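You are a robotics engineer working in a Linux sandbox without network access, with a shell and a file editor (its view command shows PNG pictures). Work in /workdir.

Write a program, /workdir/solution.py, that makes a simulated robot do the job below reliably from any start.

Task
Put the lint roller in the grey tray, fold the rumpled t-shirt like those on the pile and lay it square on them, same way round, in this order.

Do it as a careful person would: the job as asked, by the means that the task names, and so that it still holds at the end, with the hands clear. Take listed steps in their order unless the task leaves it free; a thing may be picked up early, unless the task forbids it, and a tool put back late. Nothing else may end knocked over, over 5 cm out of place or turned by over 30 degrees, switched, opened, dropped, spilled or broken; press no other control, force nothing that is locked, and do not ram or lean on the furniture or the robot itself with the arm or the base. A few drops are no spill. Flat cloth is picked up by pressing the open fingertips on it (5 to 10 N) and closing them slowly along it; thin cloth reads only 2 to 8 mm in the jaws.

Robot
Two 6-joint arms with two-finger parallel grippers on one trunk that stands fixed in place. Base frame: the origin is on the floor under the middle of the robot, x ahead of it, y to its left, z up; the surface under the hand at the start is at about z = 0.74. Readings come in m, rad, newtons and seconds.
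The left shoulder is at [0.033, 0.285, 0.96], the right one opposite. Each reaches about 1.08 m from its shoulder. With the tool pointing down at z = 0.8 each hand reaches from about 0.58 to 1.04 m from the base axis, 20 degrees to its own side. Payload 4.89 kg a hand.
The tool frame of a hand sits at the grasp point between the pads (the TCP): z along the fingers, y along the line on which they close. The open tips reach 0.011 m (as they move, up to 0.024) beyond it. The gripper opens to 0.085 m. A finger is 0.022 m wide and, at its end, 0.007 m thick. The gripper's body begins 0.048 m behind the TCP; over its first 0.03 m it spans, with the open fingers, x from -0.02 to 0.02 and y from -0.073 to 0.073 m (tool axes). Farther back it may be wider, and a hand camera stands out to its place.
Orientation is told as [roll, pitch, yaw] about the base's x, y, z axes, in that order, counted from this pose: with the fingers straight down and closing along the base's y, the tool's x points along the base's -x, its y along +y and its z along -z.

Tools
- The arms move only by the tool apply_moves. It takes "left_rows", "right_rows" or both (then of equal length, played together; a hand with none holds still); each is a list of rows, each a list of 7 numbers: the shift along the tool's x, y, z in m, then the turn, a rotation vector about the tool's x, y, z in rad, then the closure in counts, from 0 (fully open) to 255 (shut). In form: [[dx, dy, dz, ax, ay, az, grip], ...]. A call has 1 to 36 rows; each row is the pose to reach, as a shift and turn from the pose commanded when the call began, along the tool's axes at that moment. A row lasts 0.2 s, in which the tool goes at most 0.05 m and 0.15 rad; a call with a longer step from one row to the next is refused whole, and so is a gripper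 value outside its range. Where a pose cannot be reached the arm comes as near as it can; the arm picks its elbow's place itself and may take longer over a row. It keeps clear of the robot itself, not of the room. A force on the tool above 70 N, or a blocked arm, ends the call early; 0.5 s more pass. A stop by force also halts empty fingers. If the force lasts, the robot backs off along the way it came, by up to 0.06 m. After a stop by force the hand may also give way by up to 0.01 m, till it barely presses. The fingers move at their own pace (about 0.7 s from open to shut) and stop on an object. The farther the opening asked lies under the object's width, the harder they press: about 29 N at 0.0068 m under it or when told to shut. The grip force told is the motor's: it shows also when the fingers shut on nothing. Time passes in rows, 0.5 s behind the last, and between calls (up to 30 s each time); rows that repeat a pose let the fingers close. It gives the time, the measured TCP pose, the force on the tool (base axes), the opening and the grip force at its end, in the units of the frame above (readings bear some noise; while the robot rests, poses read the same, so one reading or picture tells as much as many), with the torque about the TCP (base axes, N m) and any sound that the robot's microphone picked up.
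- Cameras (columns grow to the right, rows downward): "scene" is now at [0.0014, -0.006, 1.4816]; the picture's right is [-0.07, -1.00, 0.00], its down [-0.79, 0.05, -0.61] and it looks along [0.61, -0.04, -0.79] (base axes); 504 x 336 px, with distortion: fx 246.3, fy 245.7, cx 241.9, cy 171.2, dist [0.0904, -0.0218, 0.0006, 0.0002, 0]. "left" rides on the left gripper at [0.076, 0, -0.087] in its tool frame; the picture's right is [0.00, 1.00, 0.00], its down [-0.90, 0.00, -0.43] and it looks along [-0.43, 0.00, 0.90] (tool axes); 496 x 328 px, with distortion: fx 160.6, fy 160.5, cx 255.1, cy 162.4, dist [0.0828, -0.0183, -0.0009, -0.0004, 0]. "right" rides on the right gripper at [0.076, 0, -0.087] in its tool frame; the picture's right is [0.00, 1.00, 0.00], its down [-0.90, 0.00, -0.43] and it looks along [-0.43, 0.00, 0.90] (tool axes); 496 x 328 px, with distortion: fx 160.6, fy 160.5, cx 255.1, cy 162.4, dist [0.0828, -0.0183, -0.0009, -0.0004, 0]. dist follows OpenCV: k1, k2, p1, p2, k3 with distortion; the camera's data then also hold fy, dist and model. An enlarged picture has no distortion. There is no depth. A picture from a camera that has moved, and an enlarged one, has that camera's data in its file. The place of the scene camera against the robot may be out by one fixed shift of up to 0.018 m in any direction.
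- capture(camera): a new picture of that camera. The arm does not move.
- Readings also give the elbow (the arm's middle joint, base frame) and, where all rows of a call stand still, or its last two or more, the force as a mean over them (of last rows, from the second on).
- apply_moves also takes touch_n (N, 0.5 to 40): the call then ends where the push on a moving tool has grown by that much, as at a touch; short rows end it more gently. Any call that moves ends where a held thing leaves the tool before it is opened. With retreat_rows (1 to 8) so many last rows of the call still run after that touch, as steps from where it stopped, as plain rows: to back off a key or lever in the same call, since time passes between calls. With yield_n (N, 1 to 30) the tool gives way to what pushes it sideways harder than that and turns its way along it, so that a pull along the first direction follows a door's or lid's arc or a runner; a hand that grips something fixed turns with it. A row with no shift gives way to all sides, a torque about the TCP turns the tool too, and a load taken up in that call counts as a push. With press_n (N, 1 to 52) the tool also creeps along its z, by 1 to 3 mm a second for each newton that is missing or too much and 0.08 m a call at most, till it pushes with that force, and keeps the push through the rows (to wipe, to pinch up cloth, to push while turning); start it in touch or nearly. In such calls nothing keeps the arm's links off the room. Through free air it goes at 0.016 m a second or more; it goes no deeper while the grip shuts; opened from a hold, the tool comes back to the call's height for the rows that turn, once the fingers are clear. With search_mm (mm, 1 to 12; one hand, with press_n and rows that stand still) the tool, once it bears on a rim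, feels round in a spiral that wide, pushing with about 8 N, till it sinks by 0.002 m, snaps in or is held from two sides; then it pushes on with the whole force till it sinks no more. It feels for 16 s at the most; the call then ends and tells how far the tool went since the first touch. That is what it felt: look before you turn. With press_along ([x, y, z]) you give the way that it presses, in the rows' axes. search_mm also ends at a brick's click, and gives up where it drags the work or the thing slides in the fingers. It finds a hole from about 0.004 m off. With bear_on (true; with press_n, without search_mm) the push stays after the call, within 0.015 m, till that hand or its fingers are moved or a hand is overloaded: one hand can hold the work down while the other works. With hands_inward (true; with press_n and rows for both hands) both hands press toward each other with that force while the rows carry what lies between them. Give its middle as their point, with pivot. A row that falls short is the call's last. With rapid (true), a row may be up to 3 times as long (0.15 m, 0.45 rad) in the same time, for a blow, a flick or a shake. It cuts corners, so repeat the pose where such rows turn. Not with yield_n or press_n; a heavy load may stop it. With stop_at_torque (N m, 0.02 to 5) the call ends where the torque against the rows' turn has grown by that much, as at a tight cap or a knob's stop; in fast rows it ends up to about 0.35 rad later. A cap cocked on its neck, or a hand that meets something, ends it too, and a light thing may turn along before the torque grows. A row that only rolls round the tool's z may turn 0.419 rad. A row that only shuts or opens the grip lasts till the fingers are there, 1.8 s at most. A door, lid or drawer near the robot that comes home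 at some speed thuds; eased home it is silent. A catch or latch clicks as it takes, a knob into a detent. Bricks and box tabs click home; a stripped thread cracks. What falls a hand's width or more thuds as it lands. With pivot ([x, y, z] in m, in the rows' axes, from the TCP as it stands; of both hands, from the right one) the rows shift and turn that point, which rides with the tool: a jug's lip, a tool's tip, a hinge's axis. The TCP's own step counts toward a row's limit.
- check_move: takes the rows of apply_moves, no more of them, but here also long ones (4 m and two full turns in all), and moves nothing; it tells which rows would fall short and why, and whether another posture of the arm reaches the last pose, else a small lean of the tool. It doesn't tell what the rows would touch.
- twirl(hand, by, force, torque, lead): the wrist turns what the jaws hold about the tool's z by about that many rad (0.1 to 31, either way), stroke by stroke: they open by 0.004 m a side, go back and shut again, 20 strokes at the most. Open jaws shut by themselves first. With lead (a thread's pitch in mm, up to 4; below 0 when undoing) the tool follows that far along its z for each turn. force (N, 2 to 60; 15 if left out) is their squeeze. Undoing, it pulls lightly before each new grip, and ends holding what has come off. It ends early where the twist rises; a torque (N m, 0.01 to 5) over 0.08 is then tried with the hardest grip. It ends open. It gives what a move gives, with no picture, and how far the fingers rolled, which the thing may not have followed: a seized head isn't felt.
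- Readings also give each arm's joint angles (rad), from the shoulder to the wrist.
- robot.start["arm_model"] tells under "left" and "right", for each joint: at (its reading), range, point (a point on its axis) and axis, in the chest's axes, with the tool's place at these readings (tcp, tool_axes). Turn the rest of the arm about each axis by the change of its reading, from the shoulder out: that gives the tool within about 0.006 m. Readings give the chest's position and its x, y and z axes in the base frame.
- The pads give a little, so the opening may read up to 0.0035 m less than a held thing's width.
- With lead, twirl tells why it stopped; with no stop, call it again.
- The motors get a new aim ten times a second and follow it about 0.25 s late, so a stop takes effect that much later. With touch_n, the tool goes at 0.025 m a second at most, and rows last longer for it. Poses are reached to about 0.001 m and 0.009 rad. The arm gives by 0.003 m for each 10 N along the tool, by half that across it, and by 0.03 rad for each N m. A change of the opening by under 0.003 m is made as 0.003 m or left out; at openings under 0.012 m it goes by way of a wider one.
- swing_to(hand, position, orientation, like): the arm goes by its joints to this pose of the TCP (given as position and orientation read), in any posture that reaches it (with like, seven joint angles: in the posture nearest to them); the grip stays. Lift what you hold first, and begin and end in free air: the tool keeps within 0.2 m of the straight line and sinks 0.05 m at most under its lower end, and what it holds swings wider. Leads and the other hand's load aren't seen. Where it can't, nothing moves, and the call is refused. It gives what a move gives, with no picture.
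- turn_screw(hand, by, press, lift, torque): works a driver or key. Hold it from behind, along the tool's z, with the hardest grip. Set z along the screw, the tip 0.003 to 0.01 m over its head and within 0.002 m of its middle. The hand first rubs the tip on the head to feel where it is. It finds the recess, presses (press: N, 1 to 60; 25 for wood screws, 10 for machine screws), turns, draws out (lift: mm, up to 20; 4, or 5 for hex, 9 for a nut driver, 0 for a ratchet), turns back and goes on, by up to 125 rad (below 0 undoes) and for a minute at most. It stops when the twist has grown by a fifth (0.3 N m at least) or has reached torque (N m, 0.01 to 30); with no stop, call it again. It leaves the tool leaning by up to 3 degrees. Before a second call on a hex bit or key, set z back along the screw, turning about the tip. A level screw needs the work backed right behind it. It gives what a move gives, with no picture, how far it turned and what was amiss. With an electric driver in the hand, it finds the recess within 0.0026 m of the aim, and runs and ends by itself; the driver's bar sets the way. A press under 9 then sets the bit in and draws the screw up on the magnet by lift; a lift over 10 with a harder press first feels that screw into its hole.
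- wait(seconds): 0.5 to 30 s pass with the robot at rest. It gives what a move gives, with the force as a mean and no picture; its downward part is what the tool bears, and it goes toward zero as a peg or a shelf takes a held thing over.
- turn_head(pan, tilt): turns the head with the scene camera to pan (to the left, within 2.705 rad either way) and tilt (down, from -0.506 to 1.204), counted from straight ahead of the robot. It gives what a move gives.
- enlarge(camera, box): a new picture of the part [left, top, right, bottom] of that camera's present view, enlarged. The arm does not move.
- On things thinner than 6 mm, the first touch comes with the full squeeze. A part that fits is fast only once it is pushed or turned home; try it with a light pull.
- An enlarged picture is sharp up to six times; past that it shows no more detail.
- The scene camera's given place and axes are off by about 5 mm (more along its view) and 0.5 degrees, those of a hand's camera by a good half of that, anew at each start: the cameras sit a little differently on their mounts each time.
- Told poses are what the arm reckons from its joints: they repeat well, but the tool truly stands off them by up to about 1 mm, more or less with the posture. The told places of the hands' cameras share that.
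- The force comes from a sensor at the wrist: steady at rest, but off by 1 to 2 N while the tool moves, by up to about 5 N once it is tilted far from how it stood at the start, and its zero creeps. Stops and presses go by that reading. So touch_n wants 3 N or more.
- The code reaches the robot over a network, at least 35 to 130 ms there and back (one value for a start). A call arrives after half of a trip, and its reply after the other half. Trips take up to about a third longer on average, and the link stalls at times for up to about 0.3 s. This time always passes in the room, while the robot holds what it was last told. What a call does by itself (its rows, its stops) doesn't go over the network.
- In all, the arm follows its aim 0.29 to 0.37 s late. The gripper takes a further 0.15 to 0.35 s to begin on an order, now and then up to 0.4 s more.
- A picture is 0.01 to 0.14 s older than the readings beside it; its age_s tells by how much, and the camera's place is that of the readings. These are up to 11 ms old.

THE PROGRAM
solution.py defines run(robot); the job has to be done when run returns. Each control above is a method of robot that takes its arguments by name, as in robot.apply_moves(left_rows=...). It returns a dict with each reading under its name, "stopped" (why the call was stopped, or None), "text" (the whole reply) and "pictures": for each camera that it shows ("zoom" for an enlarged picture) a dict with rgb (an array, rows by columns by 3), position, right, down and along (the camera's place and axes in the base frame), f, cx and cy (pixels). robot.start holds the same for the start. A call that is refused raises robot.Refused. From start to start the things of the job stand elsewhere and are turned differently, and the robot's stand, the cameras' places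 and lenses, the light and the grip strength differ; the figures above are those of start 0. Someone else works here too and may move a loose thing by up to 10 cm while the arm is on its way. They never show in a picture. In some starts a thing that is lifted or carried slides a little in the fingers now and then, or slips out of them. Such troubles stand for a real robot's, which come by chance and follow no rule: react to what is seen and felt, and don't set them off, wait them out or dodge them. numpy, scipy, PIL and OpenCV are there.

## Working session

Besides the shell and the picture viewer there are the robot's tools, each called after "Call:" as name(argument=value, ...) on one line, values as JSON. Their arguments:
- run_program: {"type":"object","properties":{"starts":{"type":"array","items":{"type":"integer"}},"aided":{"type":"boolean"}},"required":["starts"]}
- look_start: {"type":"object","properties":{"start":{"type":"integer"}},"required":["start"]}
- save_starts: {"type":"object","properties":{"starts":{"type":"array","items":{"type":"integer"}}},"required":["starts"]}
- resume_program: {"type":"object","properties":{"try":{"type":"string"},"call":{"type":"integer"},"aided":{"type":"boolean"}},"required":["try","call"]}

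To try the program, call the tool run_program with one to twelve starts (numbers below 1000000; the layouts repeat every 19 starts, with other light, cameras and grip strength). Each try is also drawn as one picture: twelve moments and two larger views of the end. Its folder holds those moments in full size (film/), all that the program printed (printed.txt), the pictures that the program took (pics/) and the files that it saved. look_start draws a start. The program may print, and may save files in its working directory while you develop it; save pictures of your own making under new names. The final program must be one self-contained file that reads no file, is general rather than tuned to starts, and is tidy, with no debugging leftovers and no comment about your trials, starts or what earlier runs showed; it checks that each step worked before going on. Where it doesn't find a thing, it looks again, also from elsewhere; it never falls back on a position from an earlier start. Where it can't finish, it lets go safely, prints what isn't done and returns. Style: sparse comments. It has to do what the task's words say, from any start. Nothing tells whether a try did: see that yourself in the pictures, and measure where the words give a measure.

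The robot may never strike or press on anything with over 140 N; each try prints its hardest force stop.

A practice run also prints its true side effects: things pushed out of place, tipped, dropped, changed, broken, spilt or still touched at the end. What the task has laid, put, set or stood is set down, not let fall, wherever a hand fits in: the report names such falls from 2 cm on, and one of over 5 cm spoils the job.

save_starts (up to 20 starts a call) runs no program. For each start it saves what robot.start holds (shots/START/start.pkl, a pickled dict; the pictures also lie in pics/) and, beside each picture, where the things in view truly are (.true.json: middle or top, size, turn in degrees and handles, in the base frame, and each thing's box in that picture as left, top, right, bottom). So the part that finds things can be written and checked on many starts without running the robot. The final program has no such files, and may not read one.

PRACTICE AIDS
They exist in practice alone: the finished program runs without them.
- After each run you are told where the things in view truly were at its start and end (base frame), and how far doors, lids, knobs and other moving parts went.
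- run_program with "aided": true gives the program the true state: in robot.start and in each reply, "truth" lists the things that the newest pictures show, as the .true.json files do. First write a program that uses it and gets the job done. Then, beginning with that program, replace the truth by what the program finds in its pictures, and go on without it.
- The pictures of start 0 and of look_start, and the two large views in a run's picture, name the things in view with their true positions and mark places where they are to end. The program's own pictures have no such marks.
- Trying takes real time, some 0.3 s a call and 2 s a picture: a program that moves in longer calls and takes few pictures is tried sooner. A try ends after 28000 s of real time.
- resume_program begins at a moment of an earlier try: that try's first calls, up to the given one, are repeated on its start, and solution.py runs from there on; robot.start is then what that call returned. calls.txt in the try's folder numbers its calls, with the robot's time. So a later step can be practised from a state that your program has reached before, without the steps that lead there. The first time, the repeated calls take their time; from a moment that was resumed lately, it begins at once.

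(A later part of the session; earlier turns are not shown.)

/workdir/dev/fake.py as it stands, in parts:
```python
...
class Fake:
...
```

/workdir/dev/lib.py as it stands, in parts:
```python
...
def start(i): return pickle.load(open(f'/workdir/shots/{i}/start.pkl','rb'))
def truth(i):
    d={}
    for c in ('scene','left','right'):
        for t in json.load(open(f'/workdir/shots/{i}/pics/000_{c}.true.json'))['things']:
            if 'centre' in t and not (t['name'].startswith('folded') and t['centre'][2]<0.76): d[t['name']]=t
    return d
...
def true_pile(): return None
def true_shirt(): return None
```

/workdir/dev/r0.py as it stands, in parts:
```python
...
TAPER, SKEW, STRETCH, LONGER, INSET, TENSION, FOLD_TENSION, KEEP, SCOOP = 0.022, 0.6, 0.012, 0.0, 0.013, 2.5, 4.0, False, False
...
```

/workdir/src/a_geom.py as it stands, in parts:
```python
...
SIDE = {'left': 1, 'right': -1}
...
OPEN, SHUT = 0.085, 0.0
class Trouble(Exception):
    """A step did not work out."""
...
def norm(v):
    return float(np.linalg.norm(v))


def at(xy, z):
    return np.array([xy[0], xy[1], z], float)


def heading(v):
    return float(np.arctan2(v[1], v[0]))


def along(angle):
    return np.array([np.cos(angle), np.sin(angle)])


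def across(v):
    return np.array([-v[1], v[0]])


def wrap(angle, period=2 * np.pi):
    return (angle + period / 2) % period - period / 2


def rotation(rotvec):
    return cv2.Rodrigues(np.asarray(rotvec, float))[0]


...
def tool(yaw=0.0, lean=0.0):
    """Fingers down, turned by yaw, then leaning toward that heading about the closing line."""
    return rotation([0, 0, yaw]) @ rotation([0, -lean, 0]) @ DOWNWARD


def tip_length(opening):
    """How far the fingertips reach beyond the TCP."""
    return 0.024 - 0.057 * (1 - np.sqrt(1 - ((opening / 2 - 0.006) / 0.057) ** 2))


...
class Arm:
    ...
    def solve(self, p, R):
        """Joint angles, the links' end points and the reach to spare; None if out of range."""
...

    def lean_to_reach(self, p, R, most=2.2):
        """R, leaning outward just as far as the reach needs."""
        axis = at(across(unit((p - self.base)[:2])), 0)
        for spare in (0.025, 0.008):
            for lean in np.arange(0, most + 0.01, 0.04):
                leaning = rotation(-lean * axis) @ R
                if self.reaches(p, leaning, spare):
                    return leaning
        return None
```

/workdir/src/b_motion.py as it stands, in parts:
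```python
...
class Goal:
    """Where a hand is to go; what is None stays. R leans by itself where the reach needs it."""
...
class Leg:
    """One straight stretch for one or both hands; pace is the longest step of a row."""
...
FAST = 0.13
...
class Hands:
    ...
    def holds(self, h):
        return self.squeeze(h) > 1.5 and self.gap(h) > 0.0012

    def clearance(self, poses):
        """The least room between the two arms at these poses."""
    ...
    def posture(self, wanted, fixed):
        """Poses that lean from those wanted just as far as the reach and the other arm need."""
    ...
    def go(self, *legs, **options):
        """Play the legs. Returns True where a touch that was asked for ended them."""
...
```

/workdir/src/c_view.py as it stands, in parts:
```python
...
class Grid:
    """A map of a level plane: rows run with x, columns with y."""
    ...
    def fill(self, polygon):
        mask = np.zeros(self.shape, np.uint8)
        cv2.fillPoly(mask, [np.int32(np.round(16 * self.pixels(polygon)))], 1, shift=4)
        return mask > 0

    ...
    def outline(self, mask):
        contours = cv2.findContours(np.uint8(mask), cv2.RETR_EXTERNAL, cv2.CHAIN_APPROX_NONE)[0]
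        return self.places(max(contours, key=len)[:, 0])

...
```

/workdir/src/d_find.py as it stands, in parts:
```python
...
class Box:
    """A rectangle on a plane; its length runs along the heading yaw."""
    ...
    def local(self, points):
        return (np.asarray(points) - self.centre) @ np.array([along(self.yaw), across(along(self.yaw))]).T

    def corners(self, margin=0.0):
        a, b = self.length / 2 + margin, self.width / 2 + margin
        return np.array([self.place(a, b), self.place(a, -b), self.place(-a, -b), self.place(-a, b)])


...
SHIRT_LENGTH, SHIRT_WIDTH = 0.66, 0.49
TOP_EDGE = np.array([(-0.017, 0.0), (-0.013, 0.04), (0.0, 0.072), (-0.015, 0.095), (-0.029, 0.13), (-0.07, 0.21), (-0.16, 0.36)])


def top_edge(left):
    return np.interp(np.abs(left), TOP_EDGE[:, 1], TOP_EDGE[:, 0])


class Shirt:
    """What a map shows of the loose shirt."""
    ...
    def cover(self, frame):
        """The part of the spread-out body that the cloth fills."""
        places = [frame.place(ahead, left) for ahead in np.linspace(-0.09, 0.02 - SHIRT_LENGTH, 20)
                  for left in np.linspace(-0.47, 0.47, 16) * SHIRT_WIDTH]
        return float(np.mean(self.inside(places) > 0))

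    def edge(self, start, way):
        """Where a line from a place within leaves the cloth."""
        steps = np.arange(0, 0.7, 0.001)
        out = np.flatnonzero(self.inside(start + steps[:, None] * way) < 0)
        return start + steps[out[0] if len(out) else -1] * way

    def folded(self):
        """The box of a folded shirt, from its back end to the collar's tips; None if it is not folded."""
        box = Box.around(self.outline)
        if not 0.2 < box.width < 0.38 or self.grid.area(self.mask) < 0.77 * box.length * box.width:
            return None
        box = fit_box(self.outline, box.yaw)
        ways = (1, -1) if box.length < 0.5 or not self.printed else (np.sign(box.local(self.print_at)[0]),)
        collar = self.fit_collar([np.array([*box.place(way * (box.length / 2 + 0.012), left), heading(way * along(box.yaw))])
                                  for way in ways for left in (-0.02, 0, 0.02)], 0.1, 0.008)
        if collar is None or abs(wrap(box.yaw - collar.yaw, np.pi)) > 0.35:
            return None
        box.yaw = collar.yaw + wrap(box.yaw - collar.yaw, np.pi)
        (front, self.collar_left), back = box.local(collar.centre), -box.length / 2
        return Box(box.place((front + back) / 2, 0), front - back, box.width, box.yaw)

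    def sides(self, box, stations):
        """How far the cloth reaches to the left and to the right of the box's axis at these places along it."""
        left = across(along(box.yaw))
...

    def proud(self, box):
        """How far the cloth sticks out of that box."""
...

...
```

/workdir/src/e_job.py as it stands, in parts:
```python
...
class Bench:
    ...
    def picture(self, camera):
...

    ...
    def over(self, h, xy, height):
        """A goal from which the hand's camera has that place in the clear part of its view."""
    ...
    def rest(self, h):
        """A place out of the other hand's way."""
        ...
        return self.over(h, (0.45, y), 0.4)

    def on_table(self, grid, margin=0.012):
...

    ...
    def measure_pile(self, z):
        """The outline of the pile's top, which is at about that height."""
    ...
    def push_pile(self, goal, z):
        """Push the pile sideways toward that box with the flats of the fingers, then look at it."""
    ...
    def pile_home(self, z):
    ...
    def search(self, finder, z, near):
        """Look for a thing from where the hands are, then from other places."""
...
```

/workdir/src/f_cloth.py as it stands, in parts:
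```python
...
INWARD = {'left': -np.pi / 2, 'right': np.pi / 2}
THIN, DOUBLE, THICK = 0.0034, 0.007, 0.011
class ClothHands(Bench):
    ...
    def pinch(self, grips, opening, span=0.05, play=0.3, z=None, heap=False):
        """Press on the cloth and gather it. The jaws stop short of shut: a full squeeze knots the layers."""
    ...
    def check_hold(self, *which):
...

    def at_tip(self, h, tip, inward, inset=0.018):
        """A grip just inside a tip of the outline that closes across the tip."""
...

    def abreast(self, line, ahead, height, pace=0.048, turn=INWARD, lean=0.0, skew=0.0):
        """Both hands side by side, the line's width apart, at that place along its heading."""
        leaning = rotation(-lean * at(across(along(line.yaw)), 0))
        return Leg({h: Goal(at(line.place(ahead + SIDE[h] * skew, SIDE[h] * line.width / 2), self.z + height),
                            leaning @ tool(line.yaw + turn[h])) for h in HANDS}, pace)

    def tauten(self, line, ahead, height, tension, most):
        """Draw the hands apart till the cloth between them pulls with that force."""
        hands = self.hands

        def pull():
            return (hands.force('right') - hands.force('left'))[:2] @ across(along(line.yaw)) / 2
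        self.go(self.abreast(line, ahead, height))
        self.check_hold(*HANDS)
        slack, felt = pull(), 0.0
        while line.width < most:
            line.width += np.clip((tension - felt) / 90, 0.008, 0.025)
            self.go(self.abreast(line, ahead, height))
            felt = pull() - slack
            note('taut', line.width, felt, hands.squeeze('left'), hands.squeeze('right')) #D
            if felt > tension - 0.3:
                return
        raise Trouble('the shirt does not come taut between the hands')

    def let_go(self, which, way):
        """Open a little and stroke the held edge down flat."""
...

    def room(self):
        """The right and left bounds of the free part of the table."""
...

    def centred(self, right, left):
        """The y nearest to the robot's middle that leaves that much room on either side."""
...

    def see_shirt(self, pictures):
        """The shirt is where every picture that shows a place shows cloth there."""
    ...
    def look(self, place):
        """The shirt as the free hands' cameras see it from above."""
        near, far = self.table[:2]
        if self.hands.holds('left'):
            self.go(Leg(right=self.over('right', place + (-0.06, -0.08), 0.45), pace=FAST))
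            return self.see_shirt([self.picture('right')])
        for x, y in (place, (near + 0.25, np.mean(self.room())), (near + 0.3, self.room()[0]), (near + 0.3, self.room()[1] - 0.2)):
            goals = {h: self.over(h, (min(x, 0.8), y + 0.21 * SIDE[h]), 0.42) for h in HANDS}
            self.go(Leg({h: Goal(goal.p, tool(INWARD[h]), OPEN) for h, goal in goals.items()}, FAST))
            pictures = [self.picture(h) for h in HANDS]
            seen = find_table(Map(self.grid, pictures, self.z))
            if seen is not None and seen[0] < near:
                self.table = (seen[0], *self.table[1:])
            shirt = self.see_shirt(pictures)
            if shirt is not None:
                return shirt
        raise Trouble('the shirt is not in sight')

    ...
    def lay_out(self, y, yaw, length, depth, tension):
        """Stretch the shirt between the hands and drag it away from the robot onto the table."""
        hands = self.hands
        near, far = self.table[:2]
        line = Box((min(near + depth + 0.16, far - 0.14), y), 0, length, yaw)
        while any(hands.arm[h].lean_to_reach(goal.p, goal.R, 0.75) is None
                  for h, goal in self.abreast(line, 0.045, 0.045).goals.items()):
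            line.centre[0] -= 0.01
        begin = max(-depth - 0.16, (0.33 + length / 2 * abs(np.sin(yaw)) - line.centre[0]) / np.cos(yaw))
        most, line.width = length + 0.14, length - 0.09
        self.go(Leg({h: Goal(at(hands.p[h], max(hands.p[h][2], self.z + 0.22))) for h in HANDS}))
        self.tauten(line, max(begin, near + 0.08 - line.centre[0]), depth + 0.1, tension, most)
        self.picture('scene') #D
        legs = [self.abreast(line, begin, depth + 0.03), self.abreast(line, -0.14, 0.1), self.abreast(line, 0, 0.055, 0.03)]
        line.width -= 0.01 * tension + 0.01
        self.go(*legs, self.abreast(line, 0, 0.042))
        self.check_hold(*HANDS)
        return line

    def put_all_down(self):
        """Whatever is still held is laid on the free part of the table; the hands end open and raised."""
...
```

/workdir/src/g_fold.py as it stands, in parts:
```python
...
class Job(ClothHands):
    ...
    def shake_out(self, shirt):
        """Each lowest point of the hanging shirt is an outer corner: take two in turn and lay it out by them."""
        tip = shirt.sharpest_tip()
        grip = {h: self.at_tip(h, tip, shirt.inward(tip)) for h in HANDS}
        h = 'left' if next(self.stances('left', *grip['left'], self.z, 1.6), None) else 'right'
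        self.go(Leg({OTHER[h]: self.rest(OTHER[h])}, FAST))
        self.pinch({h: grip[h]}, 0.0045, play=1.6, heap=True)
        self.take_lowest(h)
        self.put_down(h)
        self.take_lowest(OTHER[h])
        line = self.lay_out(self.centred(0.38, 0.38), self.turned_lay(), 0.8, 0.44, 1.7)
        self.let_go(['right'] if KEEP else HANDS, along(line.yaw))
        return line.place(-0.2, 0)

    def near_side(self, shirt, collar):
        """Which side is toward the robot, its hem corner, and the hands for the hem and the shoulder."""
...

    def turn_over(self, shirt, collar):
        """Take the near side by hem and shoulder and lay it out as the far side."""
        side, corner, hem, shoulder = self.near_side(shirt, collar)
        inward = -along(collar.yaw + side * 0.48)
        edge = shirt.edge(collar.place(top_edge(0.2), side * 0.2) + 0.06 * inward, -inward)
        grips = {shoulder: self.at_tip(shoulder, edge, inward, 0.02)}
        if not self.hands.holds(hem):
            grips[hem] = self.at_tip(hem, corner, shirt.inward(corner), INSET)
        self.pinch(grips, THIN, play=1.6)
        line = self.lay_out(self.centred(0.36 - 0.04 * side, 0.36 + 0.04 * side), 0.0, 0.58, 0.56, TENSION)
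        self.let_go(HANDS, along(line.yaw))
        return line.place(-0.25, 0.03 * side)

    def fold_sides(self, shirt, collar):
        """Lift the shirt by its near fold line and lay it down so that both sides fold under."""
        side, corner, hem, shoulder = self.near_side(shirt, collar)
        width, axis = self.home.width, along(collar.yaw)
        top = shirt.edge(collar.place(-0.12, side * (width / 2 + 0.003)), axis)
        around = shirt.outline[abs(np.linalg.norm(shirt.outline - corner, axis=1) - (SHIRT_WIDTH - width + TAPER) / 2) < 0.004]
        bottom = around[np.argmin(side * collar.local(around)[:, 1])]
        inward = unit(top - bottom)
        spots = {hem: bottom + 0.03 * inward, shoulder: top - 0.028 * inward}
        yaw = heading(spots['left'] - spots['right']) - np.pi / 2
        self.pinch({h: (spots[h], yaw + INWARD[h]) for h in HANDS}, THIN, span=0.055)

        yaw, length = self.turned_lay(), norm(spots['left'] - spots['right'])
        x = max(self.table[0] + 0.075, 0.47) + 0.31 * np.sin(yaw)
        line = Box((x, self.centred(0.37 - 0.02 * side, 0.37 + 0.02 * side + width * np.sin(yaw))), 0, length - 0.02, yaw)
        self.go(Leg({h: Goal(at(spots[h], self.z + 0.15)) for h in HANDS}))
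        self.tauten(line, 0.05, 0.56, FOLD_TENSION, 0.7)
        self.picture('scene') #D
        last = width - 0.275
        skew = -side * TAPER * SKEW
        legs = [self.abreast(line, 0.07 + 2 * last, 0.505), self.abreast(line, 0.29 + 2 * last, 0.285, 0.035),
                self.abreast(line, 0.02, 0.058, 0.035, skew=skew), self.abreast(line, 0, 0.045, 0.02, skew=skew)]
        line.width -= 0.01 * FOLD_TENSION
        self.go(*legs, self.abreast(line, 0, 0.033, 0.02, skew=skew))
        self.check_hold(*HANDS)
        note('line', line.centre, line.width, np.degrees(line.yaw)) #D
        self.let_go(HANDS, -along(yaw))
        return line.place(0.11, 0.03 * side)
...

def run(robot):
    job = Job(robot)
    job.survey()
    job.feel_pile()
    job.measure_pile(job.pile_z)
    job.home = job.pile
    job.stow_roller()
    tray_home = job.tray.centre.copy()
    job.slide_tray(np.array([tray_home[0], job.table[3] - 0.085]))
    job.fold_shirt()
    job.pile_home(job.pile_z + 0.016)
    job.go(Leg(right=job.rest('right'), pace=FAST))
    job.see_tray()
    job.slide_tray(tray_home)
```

View /workdir/v/m.png

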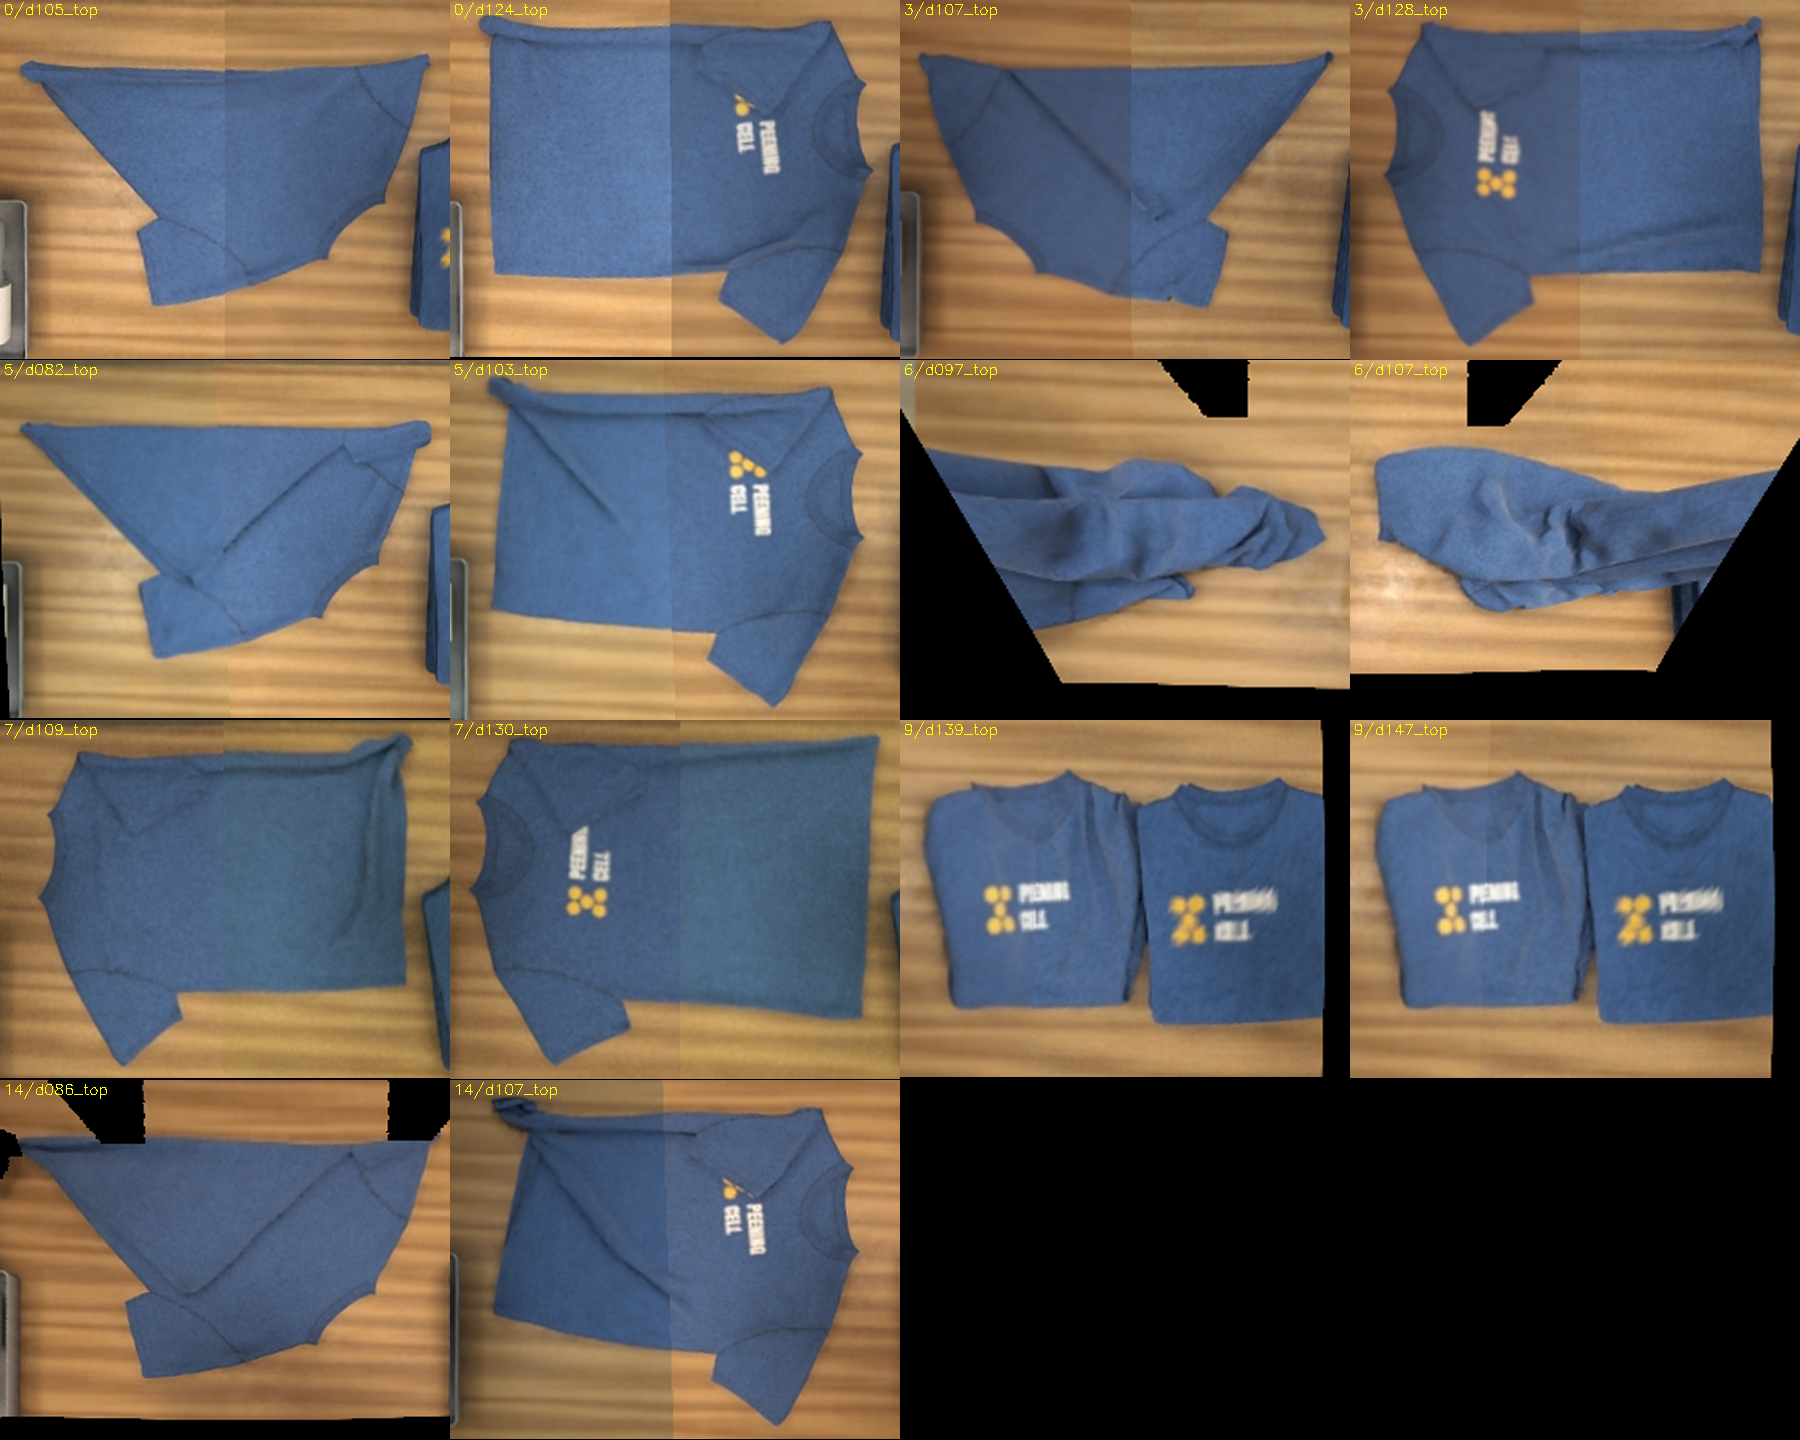

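```bash
cd /workdir && mkdir -p old && cp -r src old/src_014 && python3 - <<'E'
import re
p='src/f_cloth.py'; s=open(p).read()
a=s.index("    def abreast("); b=s.index("    def tauten(")
s=s[:a]+'''    def abreast(self, line, ahead, height, pace=0.048, turn=INWARD):
        """Both hands side by side, the line's width apart, at that place along its heading."""
        goals = {}
        for h, arm in self.hands.arm.items():
            p = at(line.place(ahead, SIDE[h] * line.width / 2), self.z + height)
            R = tool(arm.within_roll(p, line.yaw + turn[h]))
            leaning = arm.lean_to_reach(p, R)
            goals[h] = Goal(p if leaning is None else p - tip_length(SHUT) * (leaning - R)[:, 2], R)
        return Leg(goals, pace)

    def lean_for(self, *legs):
        """The most that a hand must lean at the ends of these legs; infinite where no lean will do."""
        leans = []
        for leg in legs:
            try:
                poses = self.hands.posture({h: (goal.p, goal.R) for h, goal in leg.goals.items()}, {})
            except Trouble:
                return np.inf
            if self.hands.clearance(poses) < 0:
                return np.inf
            leans += [np.arccos(min(-R[2, 2], 1)) for _, R in poses.values()]
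        return max(leans)

    def swing(self, line, to, height, turn=INWARD):
        """Legs that carry and turn the line between the hands to another place."""
        steps = max(2, int(abs(to.yaw - line.yaw) / 0.3))
        return [self.abreast(Box(line.centre + u * (to.centre - line.centre), 0, to.width, line.yaw + u * (to.yaw - line.yaw)),
                             0, height, turn=turn) for u in np.arange(1, steps + 1) / steps]

'''+s[b:]
s=s.replace('''        while any(hands.arm[h].lean_to_reach(goal.p, goal.R, 0.75) is None
                  for h, goal in self.abreast(line, 0.045, 0.045).goals.items()):
            line.centre[0] -= 0.01
''','''        while self.lean_for(self.abreast(line, 0.045, 0.045)) > 0.9 and line.centre[0] > near:
            line.centre[0] -= 0.01
''')
open(p,'w').write(s)

p='src/a_geom.py'; s=open(p).read()
s=s.replace('''    def lean_to_reach(''','''    def within_roll(self, p, yaw):
        """That yaw of the tool, cut to what the wrist can roll at this place."""
        pan = heading(p - self.base) + self.side * self.offset / max(norm((p - self.base)[:2]), 0.3)
        return pan + float(np.clip(yaw - pan, -2.8, 2.8))

    def lean_to_reach(''')
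open(p,'w').write(s)

p='src/d_find.py'; s=open(p).read()
s=s.replace('''    def folded(self):''','''    def corner(self, near, way, within):
        """The outline's farthest point in that direction, of those about a place; None if there are none."""
        points = self.outline[np.linalg.norm(self.outline - near, axis=1) < within]
        return points[np.argmax(points @ way)] if len(points) else None

    def back_edge(self, collar):
        """The collar's frame set square to the edge opposite, how far off that is, and how uneven."""
        lefts = np.linspace(-0.13, 0.13, 14)
        aheads = collar.local([self.edge(collar.place(-0.15, left), -along(collar.yaw)) for left in lefts])[:, 0]
        slope, ahead = np.polyfit(lefts, aheads, 1)
        return Box(collar.centre, 0, 0, collar.yaw - np.arctan(slope)), -ahead, np.std(aheads - slope * lefts)

    def folded(self):''')
open(p,'w').write(s)

p='src/g_fold.py'; s=open(p).read()
a=s.index("    def turn_over("); b=s.index("def run(robot)")
s=s[:a]+'''    def turn_over(self, shirt, collar):
        """Take the near side by hem and shoulder and lay it out as the far side.

        Where the front comes up, the sleeve's tip serves for the shoulder, so that no edge stays rolled."""
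        side, corner, hem, shoulder = self.near_side(shirt, collar)
        inward = -along(collar.yaw + side * 1.35)
        tip = shirt.corner(collar.place(*SLEEVE_TIP * (1, side)), -inward, 0.07)
        if shirt.printed or tip is None or tip[0] < self.table[0] + 0.006:
            inward = -along(collar.yaw + side * 0.48)
            tip = shirt.edge(collar.place(top_edge(0.2), side * 0.2) + 0.06 * inward, -inward)
            inset, lay = 0.02, (self.centred(0.36 - 0.04 * side, 0.36 + 0.04 * side), 0.0, 0.58, 0.56)
        else:
            inset, lay = INSET, (self.centred(0.36 - 0.09 * side, 0.36 + 0.09 * side), -0.2 * side, 0.5, 0.66)
        self.pinch({shoulder: self.at_tip(shoulder, tip, inward, inset),
                    hem: self.at_tip(hem, corner, shirt.inward(corner), INSET)}, THIN, play=1.6)
        line = self.lay_out(*lay, TENSION)
        self.let_go(HANDS, along(line.yaw))
        return line.centre + (-0.27, 0.05 * side)

    def halving(self, line, way):
        """Legs that lay the hanging halves down, the collar first, and end at the line; way tells where the collar points."""
        length, taut = self.home.length, Box(line.centre, 0, line.width + STRETCH, line.yaw)
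        return [self.abreast(taut, way * (length - 0.013), length + 0.05), self.abreast(taut, way * (length - 0.006), length + 0.005, 0.03),
                self.abreast(taut, way * 0.02, 0.06, 0.035), self.abreast(line, 0, 0.038, 0.02)]

    def halving_plan(self, spots, side):
        """The lines on which the hands take and lay the shirt, and the way; it is turned round where that suits the pile."""
        length, apart = self.home.length, norm(spots[1] - spots[0])
        plans = []
        for collar_side in (1, -1):
            goal, effort = self.pile_goal(collar_side)
            if goal is None:
                continue
            low, high = goal.corners()[:, 1].max() + 0.015, self.room()[1] - 0.055
            y = min(max(low, -0.1) + length / 2, high - length / 2) - collar_side * (length / 2 - 0.018)
            for first, x in itertools.product((1, -1), np.arange(max(self.table[0] + 0.28, 0.6), self.table[0] + 0.17, -0.02)):
                last = first * side * collar_side
                take = Box(np.mean(spots, 0), 0, apart, heading(spots[1] - spots[0]) + first * np.pi / 2)
                lay = Box((x, y), 0, apart, last * np.pi / 2)
                low_lean = self.lean_for(self.abreast(take, 0, 0.024), self.halving(lay, first * side)[-1])
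                high_lean = self.lean_for(self.abreast(take, 0, 0.3), self.halving(lay, first * side)[0])
                if low_lean < 0.9 and high_lean < 1.6:
                    plans.append((effort + 0.3 * low_lean + 0.1 * high_lean + 0.1 * (last != first) - 2 * min(x - self.table[0] - 0.28, 0), take, lay, first * side))
        if not plans:
            raise Trouble('the middle of the shirt is out of reach')
        return min(plans, key=lambda plan: plan[0])[1:]

    def halve(self, shirt, collar):
        """Lift the shirt across its middle and lay it down on its lower half."""
        side, axis, spots = np.sign(np.sin(collar.yaw)), along(collar.yaw), []
        middle = collar.place(-self.home.length - LONGER, 0)
        for way in (1, -1):
            out = way * side * across(axis)
            reach = norm(shirt.edge(middle, out) - middle)
            spots.append(middle + min(reach - 0.035, SPREAD) * out)
        take, lay, way = self.halving_plan(spots, side)
        note('halve', spots, np.degrees(take.yaw), lay.centre, np.degrees(lay.yaw), way) #D
        self.pinch({h: (goal.p[:2], self.hands.arm[h].within_roll(goal.p, take.yaw + INWARD[h]))
                    for h in HANDS for goal in [Goal(at(take.place(0, SIDE[h] * take.width / 2), 0))]}, THIN, span=0.055)
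        first, *legs = self.halving(lay, way)
        above = Box(lay.place(way * (self.home.length - 0.013), 0), 0, lay.width + STRETCH, lay.yaw)
        self.go(self.abreast(take, 0, 0.3), *self.swing(take, above, self.home.length + 0.09), first, Leg(left=Goal(), rows=2))
        self.check_hold(*HANDS)
        self.picture('scene') #D
        self.go(*legs)
        self.check_hold(*HANDS)
        self.let_go(HANDS, -way * along(lay.yaw))
        return lay.place(way * 0.16, 0)

    def halved(self, shirt, collar):
        """The frame and length of a shirt that lies well folded in half, else None."""
        frame, length, uneven = shirt.back_edge(collar)
        widths = abs(shirt.sides(frame, [0.03 - length])[:, 0])
        note('halved', frame.centre, np.degrees([collar.yaw, frame.yaw]), length, uneven, widths) #D
        if abs(length - self.home.length) > 0.04 or uneven > 0.01 or abs(frame.yaw - collar.yaw) > 0.15 or widths.min() < 0.16:
            return None
        return frame, length

    def pile_line(self, pile, side, apart=0.245, ahead=-0.032):
        """Where the hands end on the pile's left edge, for a shirt that lay with its collar to that side."""
        return Box(pile.place(ahead, 0.105), 0, apart, pile.yaw - side * np.pi / 2)

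    def folding(self, line, side):
        """Legs that lay the hanging flap, the body over it, and that over the short flap."""
        height, turn = self.pile_z - self.z, dict.fromkeys(HANDS, side * np.pi / 2)
        taut, last = Box(line.centre, 0, line.width + STRETCH, line.yaw), 0.29 + 2 * (self.home.width - 0.275) + WIDER
        path = [(taut, last - 0.235, 0.53, 0.048), (taut, last - 0.22, 0.505, 0.048), (taut, last, 0.285, 0.035),
                (taut, 0.02, 0.061, 0.035), (taut, 0, 0.048, 0.02), (line, 0, 0.038, 0.02)]
        return [self.abreast(box, side * ahead, height + up, pace, turn) for box, ahead, up, pace in path]

    def pile_lean(self, pile, side):
        legs = self.folding(self.pile_line(pile, side), side)
        return max(self.lean_for(legs[0], legs[2]), 2 * self.lean_for(legs[-1]))

    def pile_goal(self, side):
        """The best place for the pile at which both hands can fold the shirt onto it, and the effort of that."""
        pile, (near, *_) = self.home, self.table
        spare = max(pile.centre[0] - pile.length / 2 - near - 0.02, 0)
        most = self.room()[1] - pile.length - 0.065 - pile.corners()[:, 1].max()
        best = None, np.inf
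        for slide in [0.0, *np.arange(most, 0.06, -0.04)]:
            for pull in {0.0, min(0.2 * slide, spare, max(pile.centre[0] - 0.6, 0))}:
                goal = Box(pile.centre + (-pull, slide), pile.length, pile.width, pile.yaw)
                lean = self.pile_lean(goal, side)
                effort = 0.15 * (slide > 0) + 0.7 * slide + pull + 0.3 * lean
                if lean < 1.5 and effort < best[1]:
                    best = goal, effort
        return best

    def fetch_pile(self, side):
        goal, _ = self.pile_goal(side)
        if goal is None:
            raise Trouble('the pile is out of reach')
        note('goal', goal.centre, self.pile_lean(goal, side)) #D
        enough = self.pile_lean(goal, side) + 0.2
        for _ in range(6):
            if self.pile_lean(self.pile, side) < enough:
                return
            self.go(Leg(left=self.rest('left'), pace=FAST))
            self.push_pile(goal, self.pile_z)
        raise Trouble('the pile does not come within reach')

    def fold_onto_pile(self, frame, length):
        """Lift the halved shirt by one fold line and lay it on the pile so that both sides fold under."""
        side = np.sign(np.sin(frame.yaw))
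        self.fetch_pile(side)
        ends = -0.085, 0.023 - length
        take = Box(frame.place(np.mean(ends), self.home.width / 2 + 0.003), 0, ends[0] - ends[1], frame.yaw - side * np.pi / 2)
        turn = dict.fromkeys(HANDS, side * np.pi / 2)
        self.pinch({h: (take.place(0, SIDE[h] * take.width / 2), take.yaw + turn[h]) for h in HANDS}, DOUBLE, span=0.055)
        line = self.pile_line(self.pile, side, take.width, np.mean(ends) + length / 2)
        first, *legs = self.folding(line, side)
        above = Box(line.place(side * 0.055, 0), 0, line.width + STRETCH, line.yaw)
        self.go(self.abreast(take, -0.05 * (side < 0), 0.45, turn=turn), *self.swing(take, above, 0.57, turn), first, Leg(left=Goal(), rows=3))
        self.check_hold(*HANDS)
        self.picture('scene') #D
        self.go(*legs)
        self.check_hold(*HANDS)
        self.let_go(HANDS, -side * along(line.yaw))
        self.go(Leg(left=self.rest('left'), pace=FAST))
        under = self.pile
        note('true', true_shirt(), true_pile()) #D
        seen = self.measure_pile(self.pile_z + 0.016)
        note('laid', under.local(self.pile.centre), self.pile.length, self.pile.width, np.degrees(self.pile.yaw - under.yaw), 'proud', seen.proud(under), seen.sides(under, np.linspace(-0.15, 0.12, 6)), seen.collar_left, true_shirt()) #D

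    def fold_shirt(self, place):
        turns = 0
        for _ in range(STEPS):
            try:
                shirt = self.look(place)
                collar = shirt.collar()
                near = collar and self.near_side(shirt, collar)
                halved = collar and shirt.printed and self.halved(shirt, collar)
                note('state', collar and (collar.centre, np.degrees(collar.yaw), shirt.cover(collar)), shirt.miss, near, shirt.printed) #D
                if halved:
                    return self.fold_onto_pile(*halved)
                if near and shirt.printed and shirt.cover(collar) > 0.8:
                    place = self.halve(shirt, collar)
                elif near and shirt.cover(collar) > 0.5 and turns < 4:
                    place, turns = self.turn_over(shirt, collar), turns + 1
                else:
                    if self.hands.now['clock'] > LIMIT: raise RuntimeError('late') #D
                    place, turns = self.shake_out(shirt), 0
            except Trouble as trouble:
                print('Trying the shirt again:', trouble)
                note('TROUBLE', trouble) #D
                if globals().get('ONCE'): raise #D
                self.put_all_down()
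                self.pile_home(self.pile_z)
        raise Trouble('the shirt is not folded')


'''+s[b:]
s=s.replace("job.fold_shirt()","job.fold_shirt(np.array([job.table[0] + 0.2, np.mean(job.room())]))")
s=s.replace("self.let_go(['right'] if KEEP else HANDS, along(line.yaw))","self.let_go(HANDS, along(line.yaw))")
open(p,'w').write(s)
p='src/d_find.py'; s=open(p).read()
s=s.replace("\n\ndef top_edge(","SLEEVE_TIP = TOP_EDGE[-1]\n\n\ndef top_edge(",1).replace("(-0.16, 0.36)])\nSLEEVE","(-0.16, 0.36)])\nSLEEVE")
open(p,'w').write(s)
p='src/f_cloth.py'; s=open(p).read()
s=s.replace('''        if self.hands.holds('left'):
            self.go(Leg(right=self.over('right', place + (-0.06, -0.08), 0.45), pace=FAST))
            return self.see_shirt([self.picture('right')])
''','')
open(p,'w').write(s)
E
grep -n -A3 "^TOP_EDGE" src/d_find.py
cat > dev/t13.py <<'E'
"""dry run of each step with synthetic shirts"""
exec(open('/workdir/dev/fake.py').read())
import traceback
exec(open('/workdir/dev/p.py').read())
_note=note
def note(*a):
    if a[0] in ('halve','goal'): _note(*a)
_am=Fake.apply_moves
def am(s,**kw):
    p0={h:(s.p[h],s.R[h]) for h in HANDS}; n=len(kw.get('left_rows') or kw.get('right_rows')); worst=9; last=None
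    for i in range(n):
        poses={h:(p0[h][0]+p0[h][1]@kw[h+'_rows'][i][:3],p0[h][1]@rotation(kw[h+'_rows'][i][3:6])) if h+'_rows' in kw else p0[h] for h in HANDS}
        c=s.H.clearance(poses)
        if c<worst: worst,wp=c,poses
        q=[s.H.arm[h].solve(*poses[h]) for h in HANDS]
        if None not in q:
            q=np.array([x[0] for x in q])
            if last is not None and abs(q-last).max()>1.5: print('   JUMP',s.step,np.round(q-last,1))
            last=q
    if worst<-0.004: print('   CLEAR',s.step,round(worst,3),np.round(wp['left'][0],2),np.round(wp['right'][0],2))
    kw.pop('press_n',None)
    return _am(s,**kw)
Fake.apply_moves=am
def poly(frame,kind):
    te=[(top_edge(u),u) for u in np.linspace(-.36,.36,73)]
    L=.66 if kind=='open' else .353
    pts=te+[(-.274,.283),(-.25,.245),(-L,.245),(-L,-.245),(-.25,-.245),(-.274,-.283)]
    return np.array([frame.place(a,b) for a,b in pts])
def shirt(job,pg,printed=True):
    g=job.grid; m=g.fill(pg)&job.on_table(g,0.002); top=types.SimpleNamespace(grid=g,seen=m|True,tint=np.float32(m)*.3,rgb=np.zeros(g.shape+(3,),np.uint8))
    s=Shirt(top,m); s.printed=printed; s.print_at=pg[:41].mean(0); s.collar_left=0; return s
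PILES={0:(.617,-.577),1:(.852,-.692),2:(.672,-.168),3:(.652,-.481),5:(.735,-.635),6:(.456,-.548),9:(.645,-.085),14:(.699,-.605),15:(.775,-.376)}
for i,side in itertools.product([int(a) for a in sys.argv[1:]] or PILES,(-1,1)):
    T=truth(i); tx,ty=T['grey tray']['centre'][:2]; print('=====',i,side); c0=time.process_time()
    f=Fake(start(i),None); job=Job(f); job.table=(tx-.215,tx+.535,ty-1.05,ty+.25); job.grid=Grid((tx-.365,ty-1.08),(tx+.535,ty+.28),.003)
    job.tray=Box((tx,ty+.165),.3,.12,0); job.pile=job.home=Box(PILES.get(i,T['folded blue t-shirt']['centre'][:2]),.353,.273,0.05); job.pile_z=.779
    job.picture=lambda c: None
    def mp(z): 
        job.go(Leg(right=job.over('right', job.pile.place(0.01, 0), 0.42), pace=FAST)); return shirt(job,job.pile.corners())
    job.measure_pile=mp
    _taut=job.tauten
    def tauten(line,*a): f.taut=line.width+0.05; r=_taut(line,*a); f.taut=9; return r
    job.tauten=tauten; f.taut=9
    _lay=job.lay_out
    def lay_out(*a): f.line=_lay(*a); return f.line
    job.lay_out=lay_out
    def lookpose(place):
        x,y=place; goals={h:job.over(h,(min(x,0.8),y+0.21*SIDE[h]),0.42) for h in HANDS}
        job.go(Leg({h:Goal(goal.p,tool(INWARD[h]),OPEN) for h,goal in goals.items()},FAST))
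    def see(pics):
        h=max(HANDS,key=lambda h:f.p[h][2]-10*(f.o[h]>0.02)); return shirt(job,Box(f.p[h][:2]-[0,SIDE[h]*.25],.1,.4,0).corners())
    job.see_shirt=see
    _plan=job.halving_plan
    def plan(*a): f.plan=_plan(*a); return f.plan
    job.halving_plan=plan
    try:
        t=f.clock; times=[]
        def step(n):
            global t
            if hasattr(f,'step'): times.append((f.step,round(f.clock-t)))
            t=f.clock; f.step=n
        step('shake'); c=np.array(T['blue work t-shirt']['centre'][:2]); lookpose(c)
        place=job.shake_out(shirt(job,Box(c,.3,.22,0.3).corners())); lookpose(place)
        step('turn'); L=f.line; yaw=L.yaw+side*2.4; hem=L.place(0.03,-side*0.39); fr=Box(hem,0,0,yaw); fr=Box(fr.place(.66,-side*.245),0,0,yaw)
        s=shirt(job,poly(fr,'open'),False); s.outline=s.outline[L.local(s.outline)[:,0]<0.04]
        print('   first: line',np.round(L.centre,2),'sleeve',np.round(fr.place(-.16,side*.36),2),'near',job.table[0])
        place=job.turn_over(s,fr); lookpose(place)
        step('halve'); L=f.line; hem=L.place(0.02,-side*0.255); fr=Box(hem,0,0,side*np.pi/2); fr=Box(fr.place(.66,side*.245),0,0,fr.yaw); s=shirt(job,poly(fr,'open')); col=s.collar()
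        print('   open: collar',np.round(fr.centre,2),'room',np.round(job.room(),2),'cover',s.cover(col))
        place=job.halve(s,col); lookpose(place)
        step('pile'); take,lay,way=f.plan; fr=Box(lay.place(way*.335,0),0,0,wrap(lay.yaw+(way<0)*np.pi)); s=shirt(job,poly(fr,'half')); job.fold_onto_pile(*job.halved(s,s.collar()))
        step('home'); job.pile_home(.795); step('end'); print('   pile',np.round(job.pile.centre-job.home.centre,3))
    except Exception: traceback.print_exc(limit=-3,file=sys.stdout)
    print('clock',round(f.clock),f.calls,times,'cpu',round(time.process_time()-c0,1))
E
cat > dev/p.py <<'E'
import os, re
START = int(re.search(r'start(\d+)', os.getcwd()).group(1)) if 'start' in os.getcwd() else 0
STEPS, LIMIT = 14, 260
STRETCH, LONGER, WIDER, SPREAD = 0.012, 0.0, 0.0, 0.2
INSET = 0.013
TENSION = 2.5
E
python3 dev/t13.py 2>&1 | cut -c1-220
```

```text
180:TOP_EDGE = np.array([(-0.017, 0.0), (-0.013, 0.04), (0.0, 0.072), (-0.015, 0.095), (-0.029, 0.13), (-0.07, 0.21), (-0.16, 0.36)])
181-SLEEVE_TIP = TOP_EDGE[-1]
182-
183-
===== 0 -1
   first: line [ 0.92 -0.06] sleeve [0.5  0.07] near 0.32000000000000006
   open: collar [ 0.65 -0.39] room [-0.43  0.3 ] cover 1.0
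# halve [array([ 0.45367407, -0.03634638]), array([ 0.85367357, -0.03697847])] -90.091 [0.6   0.232] -90.0 1.0
# goal [ 0.617 -0.258] 0.44
   pile [0. 0.]
clock 148 78 [('shake', 60), ('turn', 24), ('halve', 18), ('pile', 35), ('home', 11)] cpu 1.9
===== 0 1
   first: line [ 0.92 -0.06] sleeve [ 0.5 -0.2] near 0.32000000000000006
   open: collar [0.65 0.26] room [-0.43  0.3 ] cover 1.0
# halve [array([ 0.45450092, -0.09099374]), array([ 0.85450057, -0.09046417])] 90.076 [0.6   0.232] -90.0 1.0
# goal [ 0.617 -0.258] 0.44
   pile [0. 0.]
clock 154 79 [('shake', 60), ('turn', 24), ('halve', 24), ('pile', 35), ('home', 11)] cpu 2.0
===== 1 -1
Traceback (most recent call last):
  File "/workdir/dev/t13.py", line 36, in <module>
    job.tray=Box((tx,ty+.165),.3,.12,0); job.pile=job.home=Box(PILES.get(i,T['folded blue t-shirt']['centre'][:2]),.353,.273,0.05); job.pile_z=.779
                                                                           ~^^^^^^^^^^^^^^^^^^^^^^^
KeyError: 'folded blue t-shirt'
```

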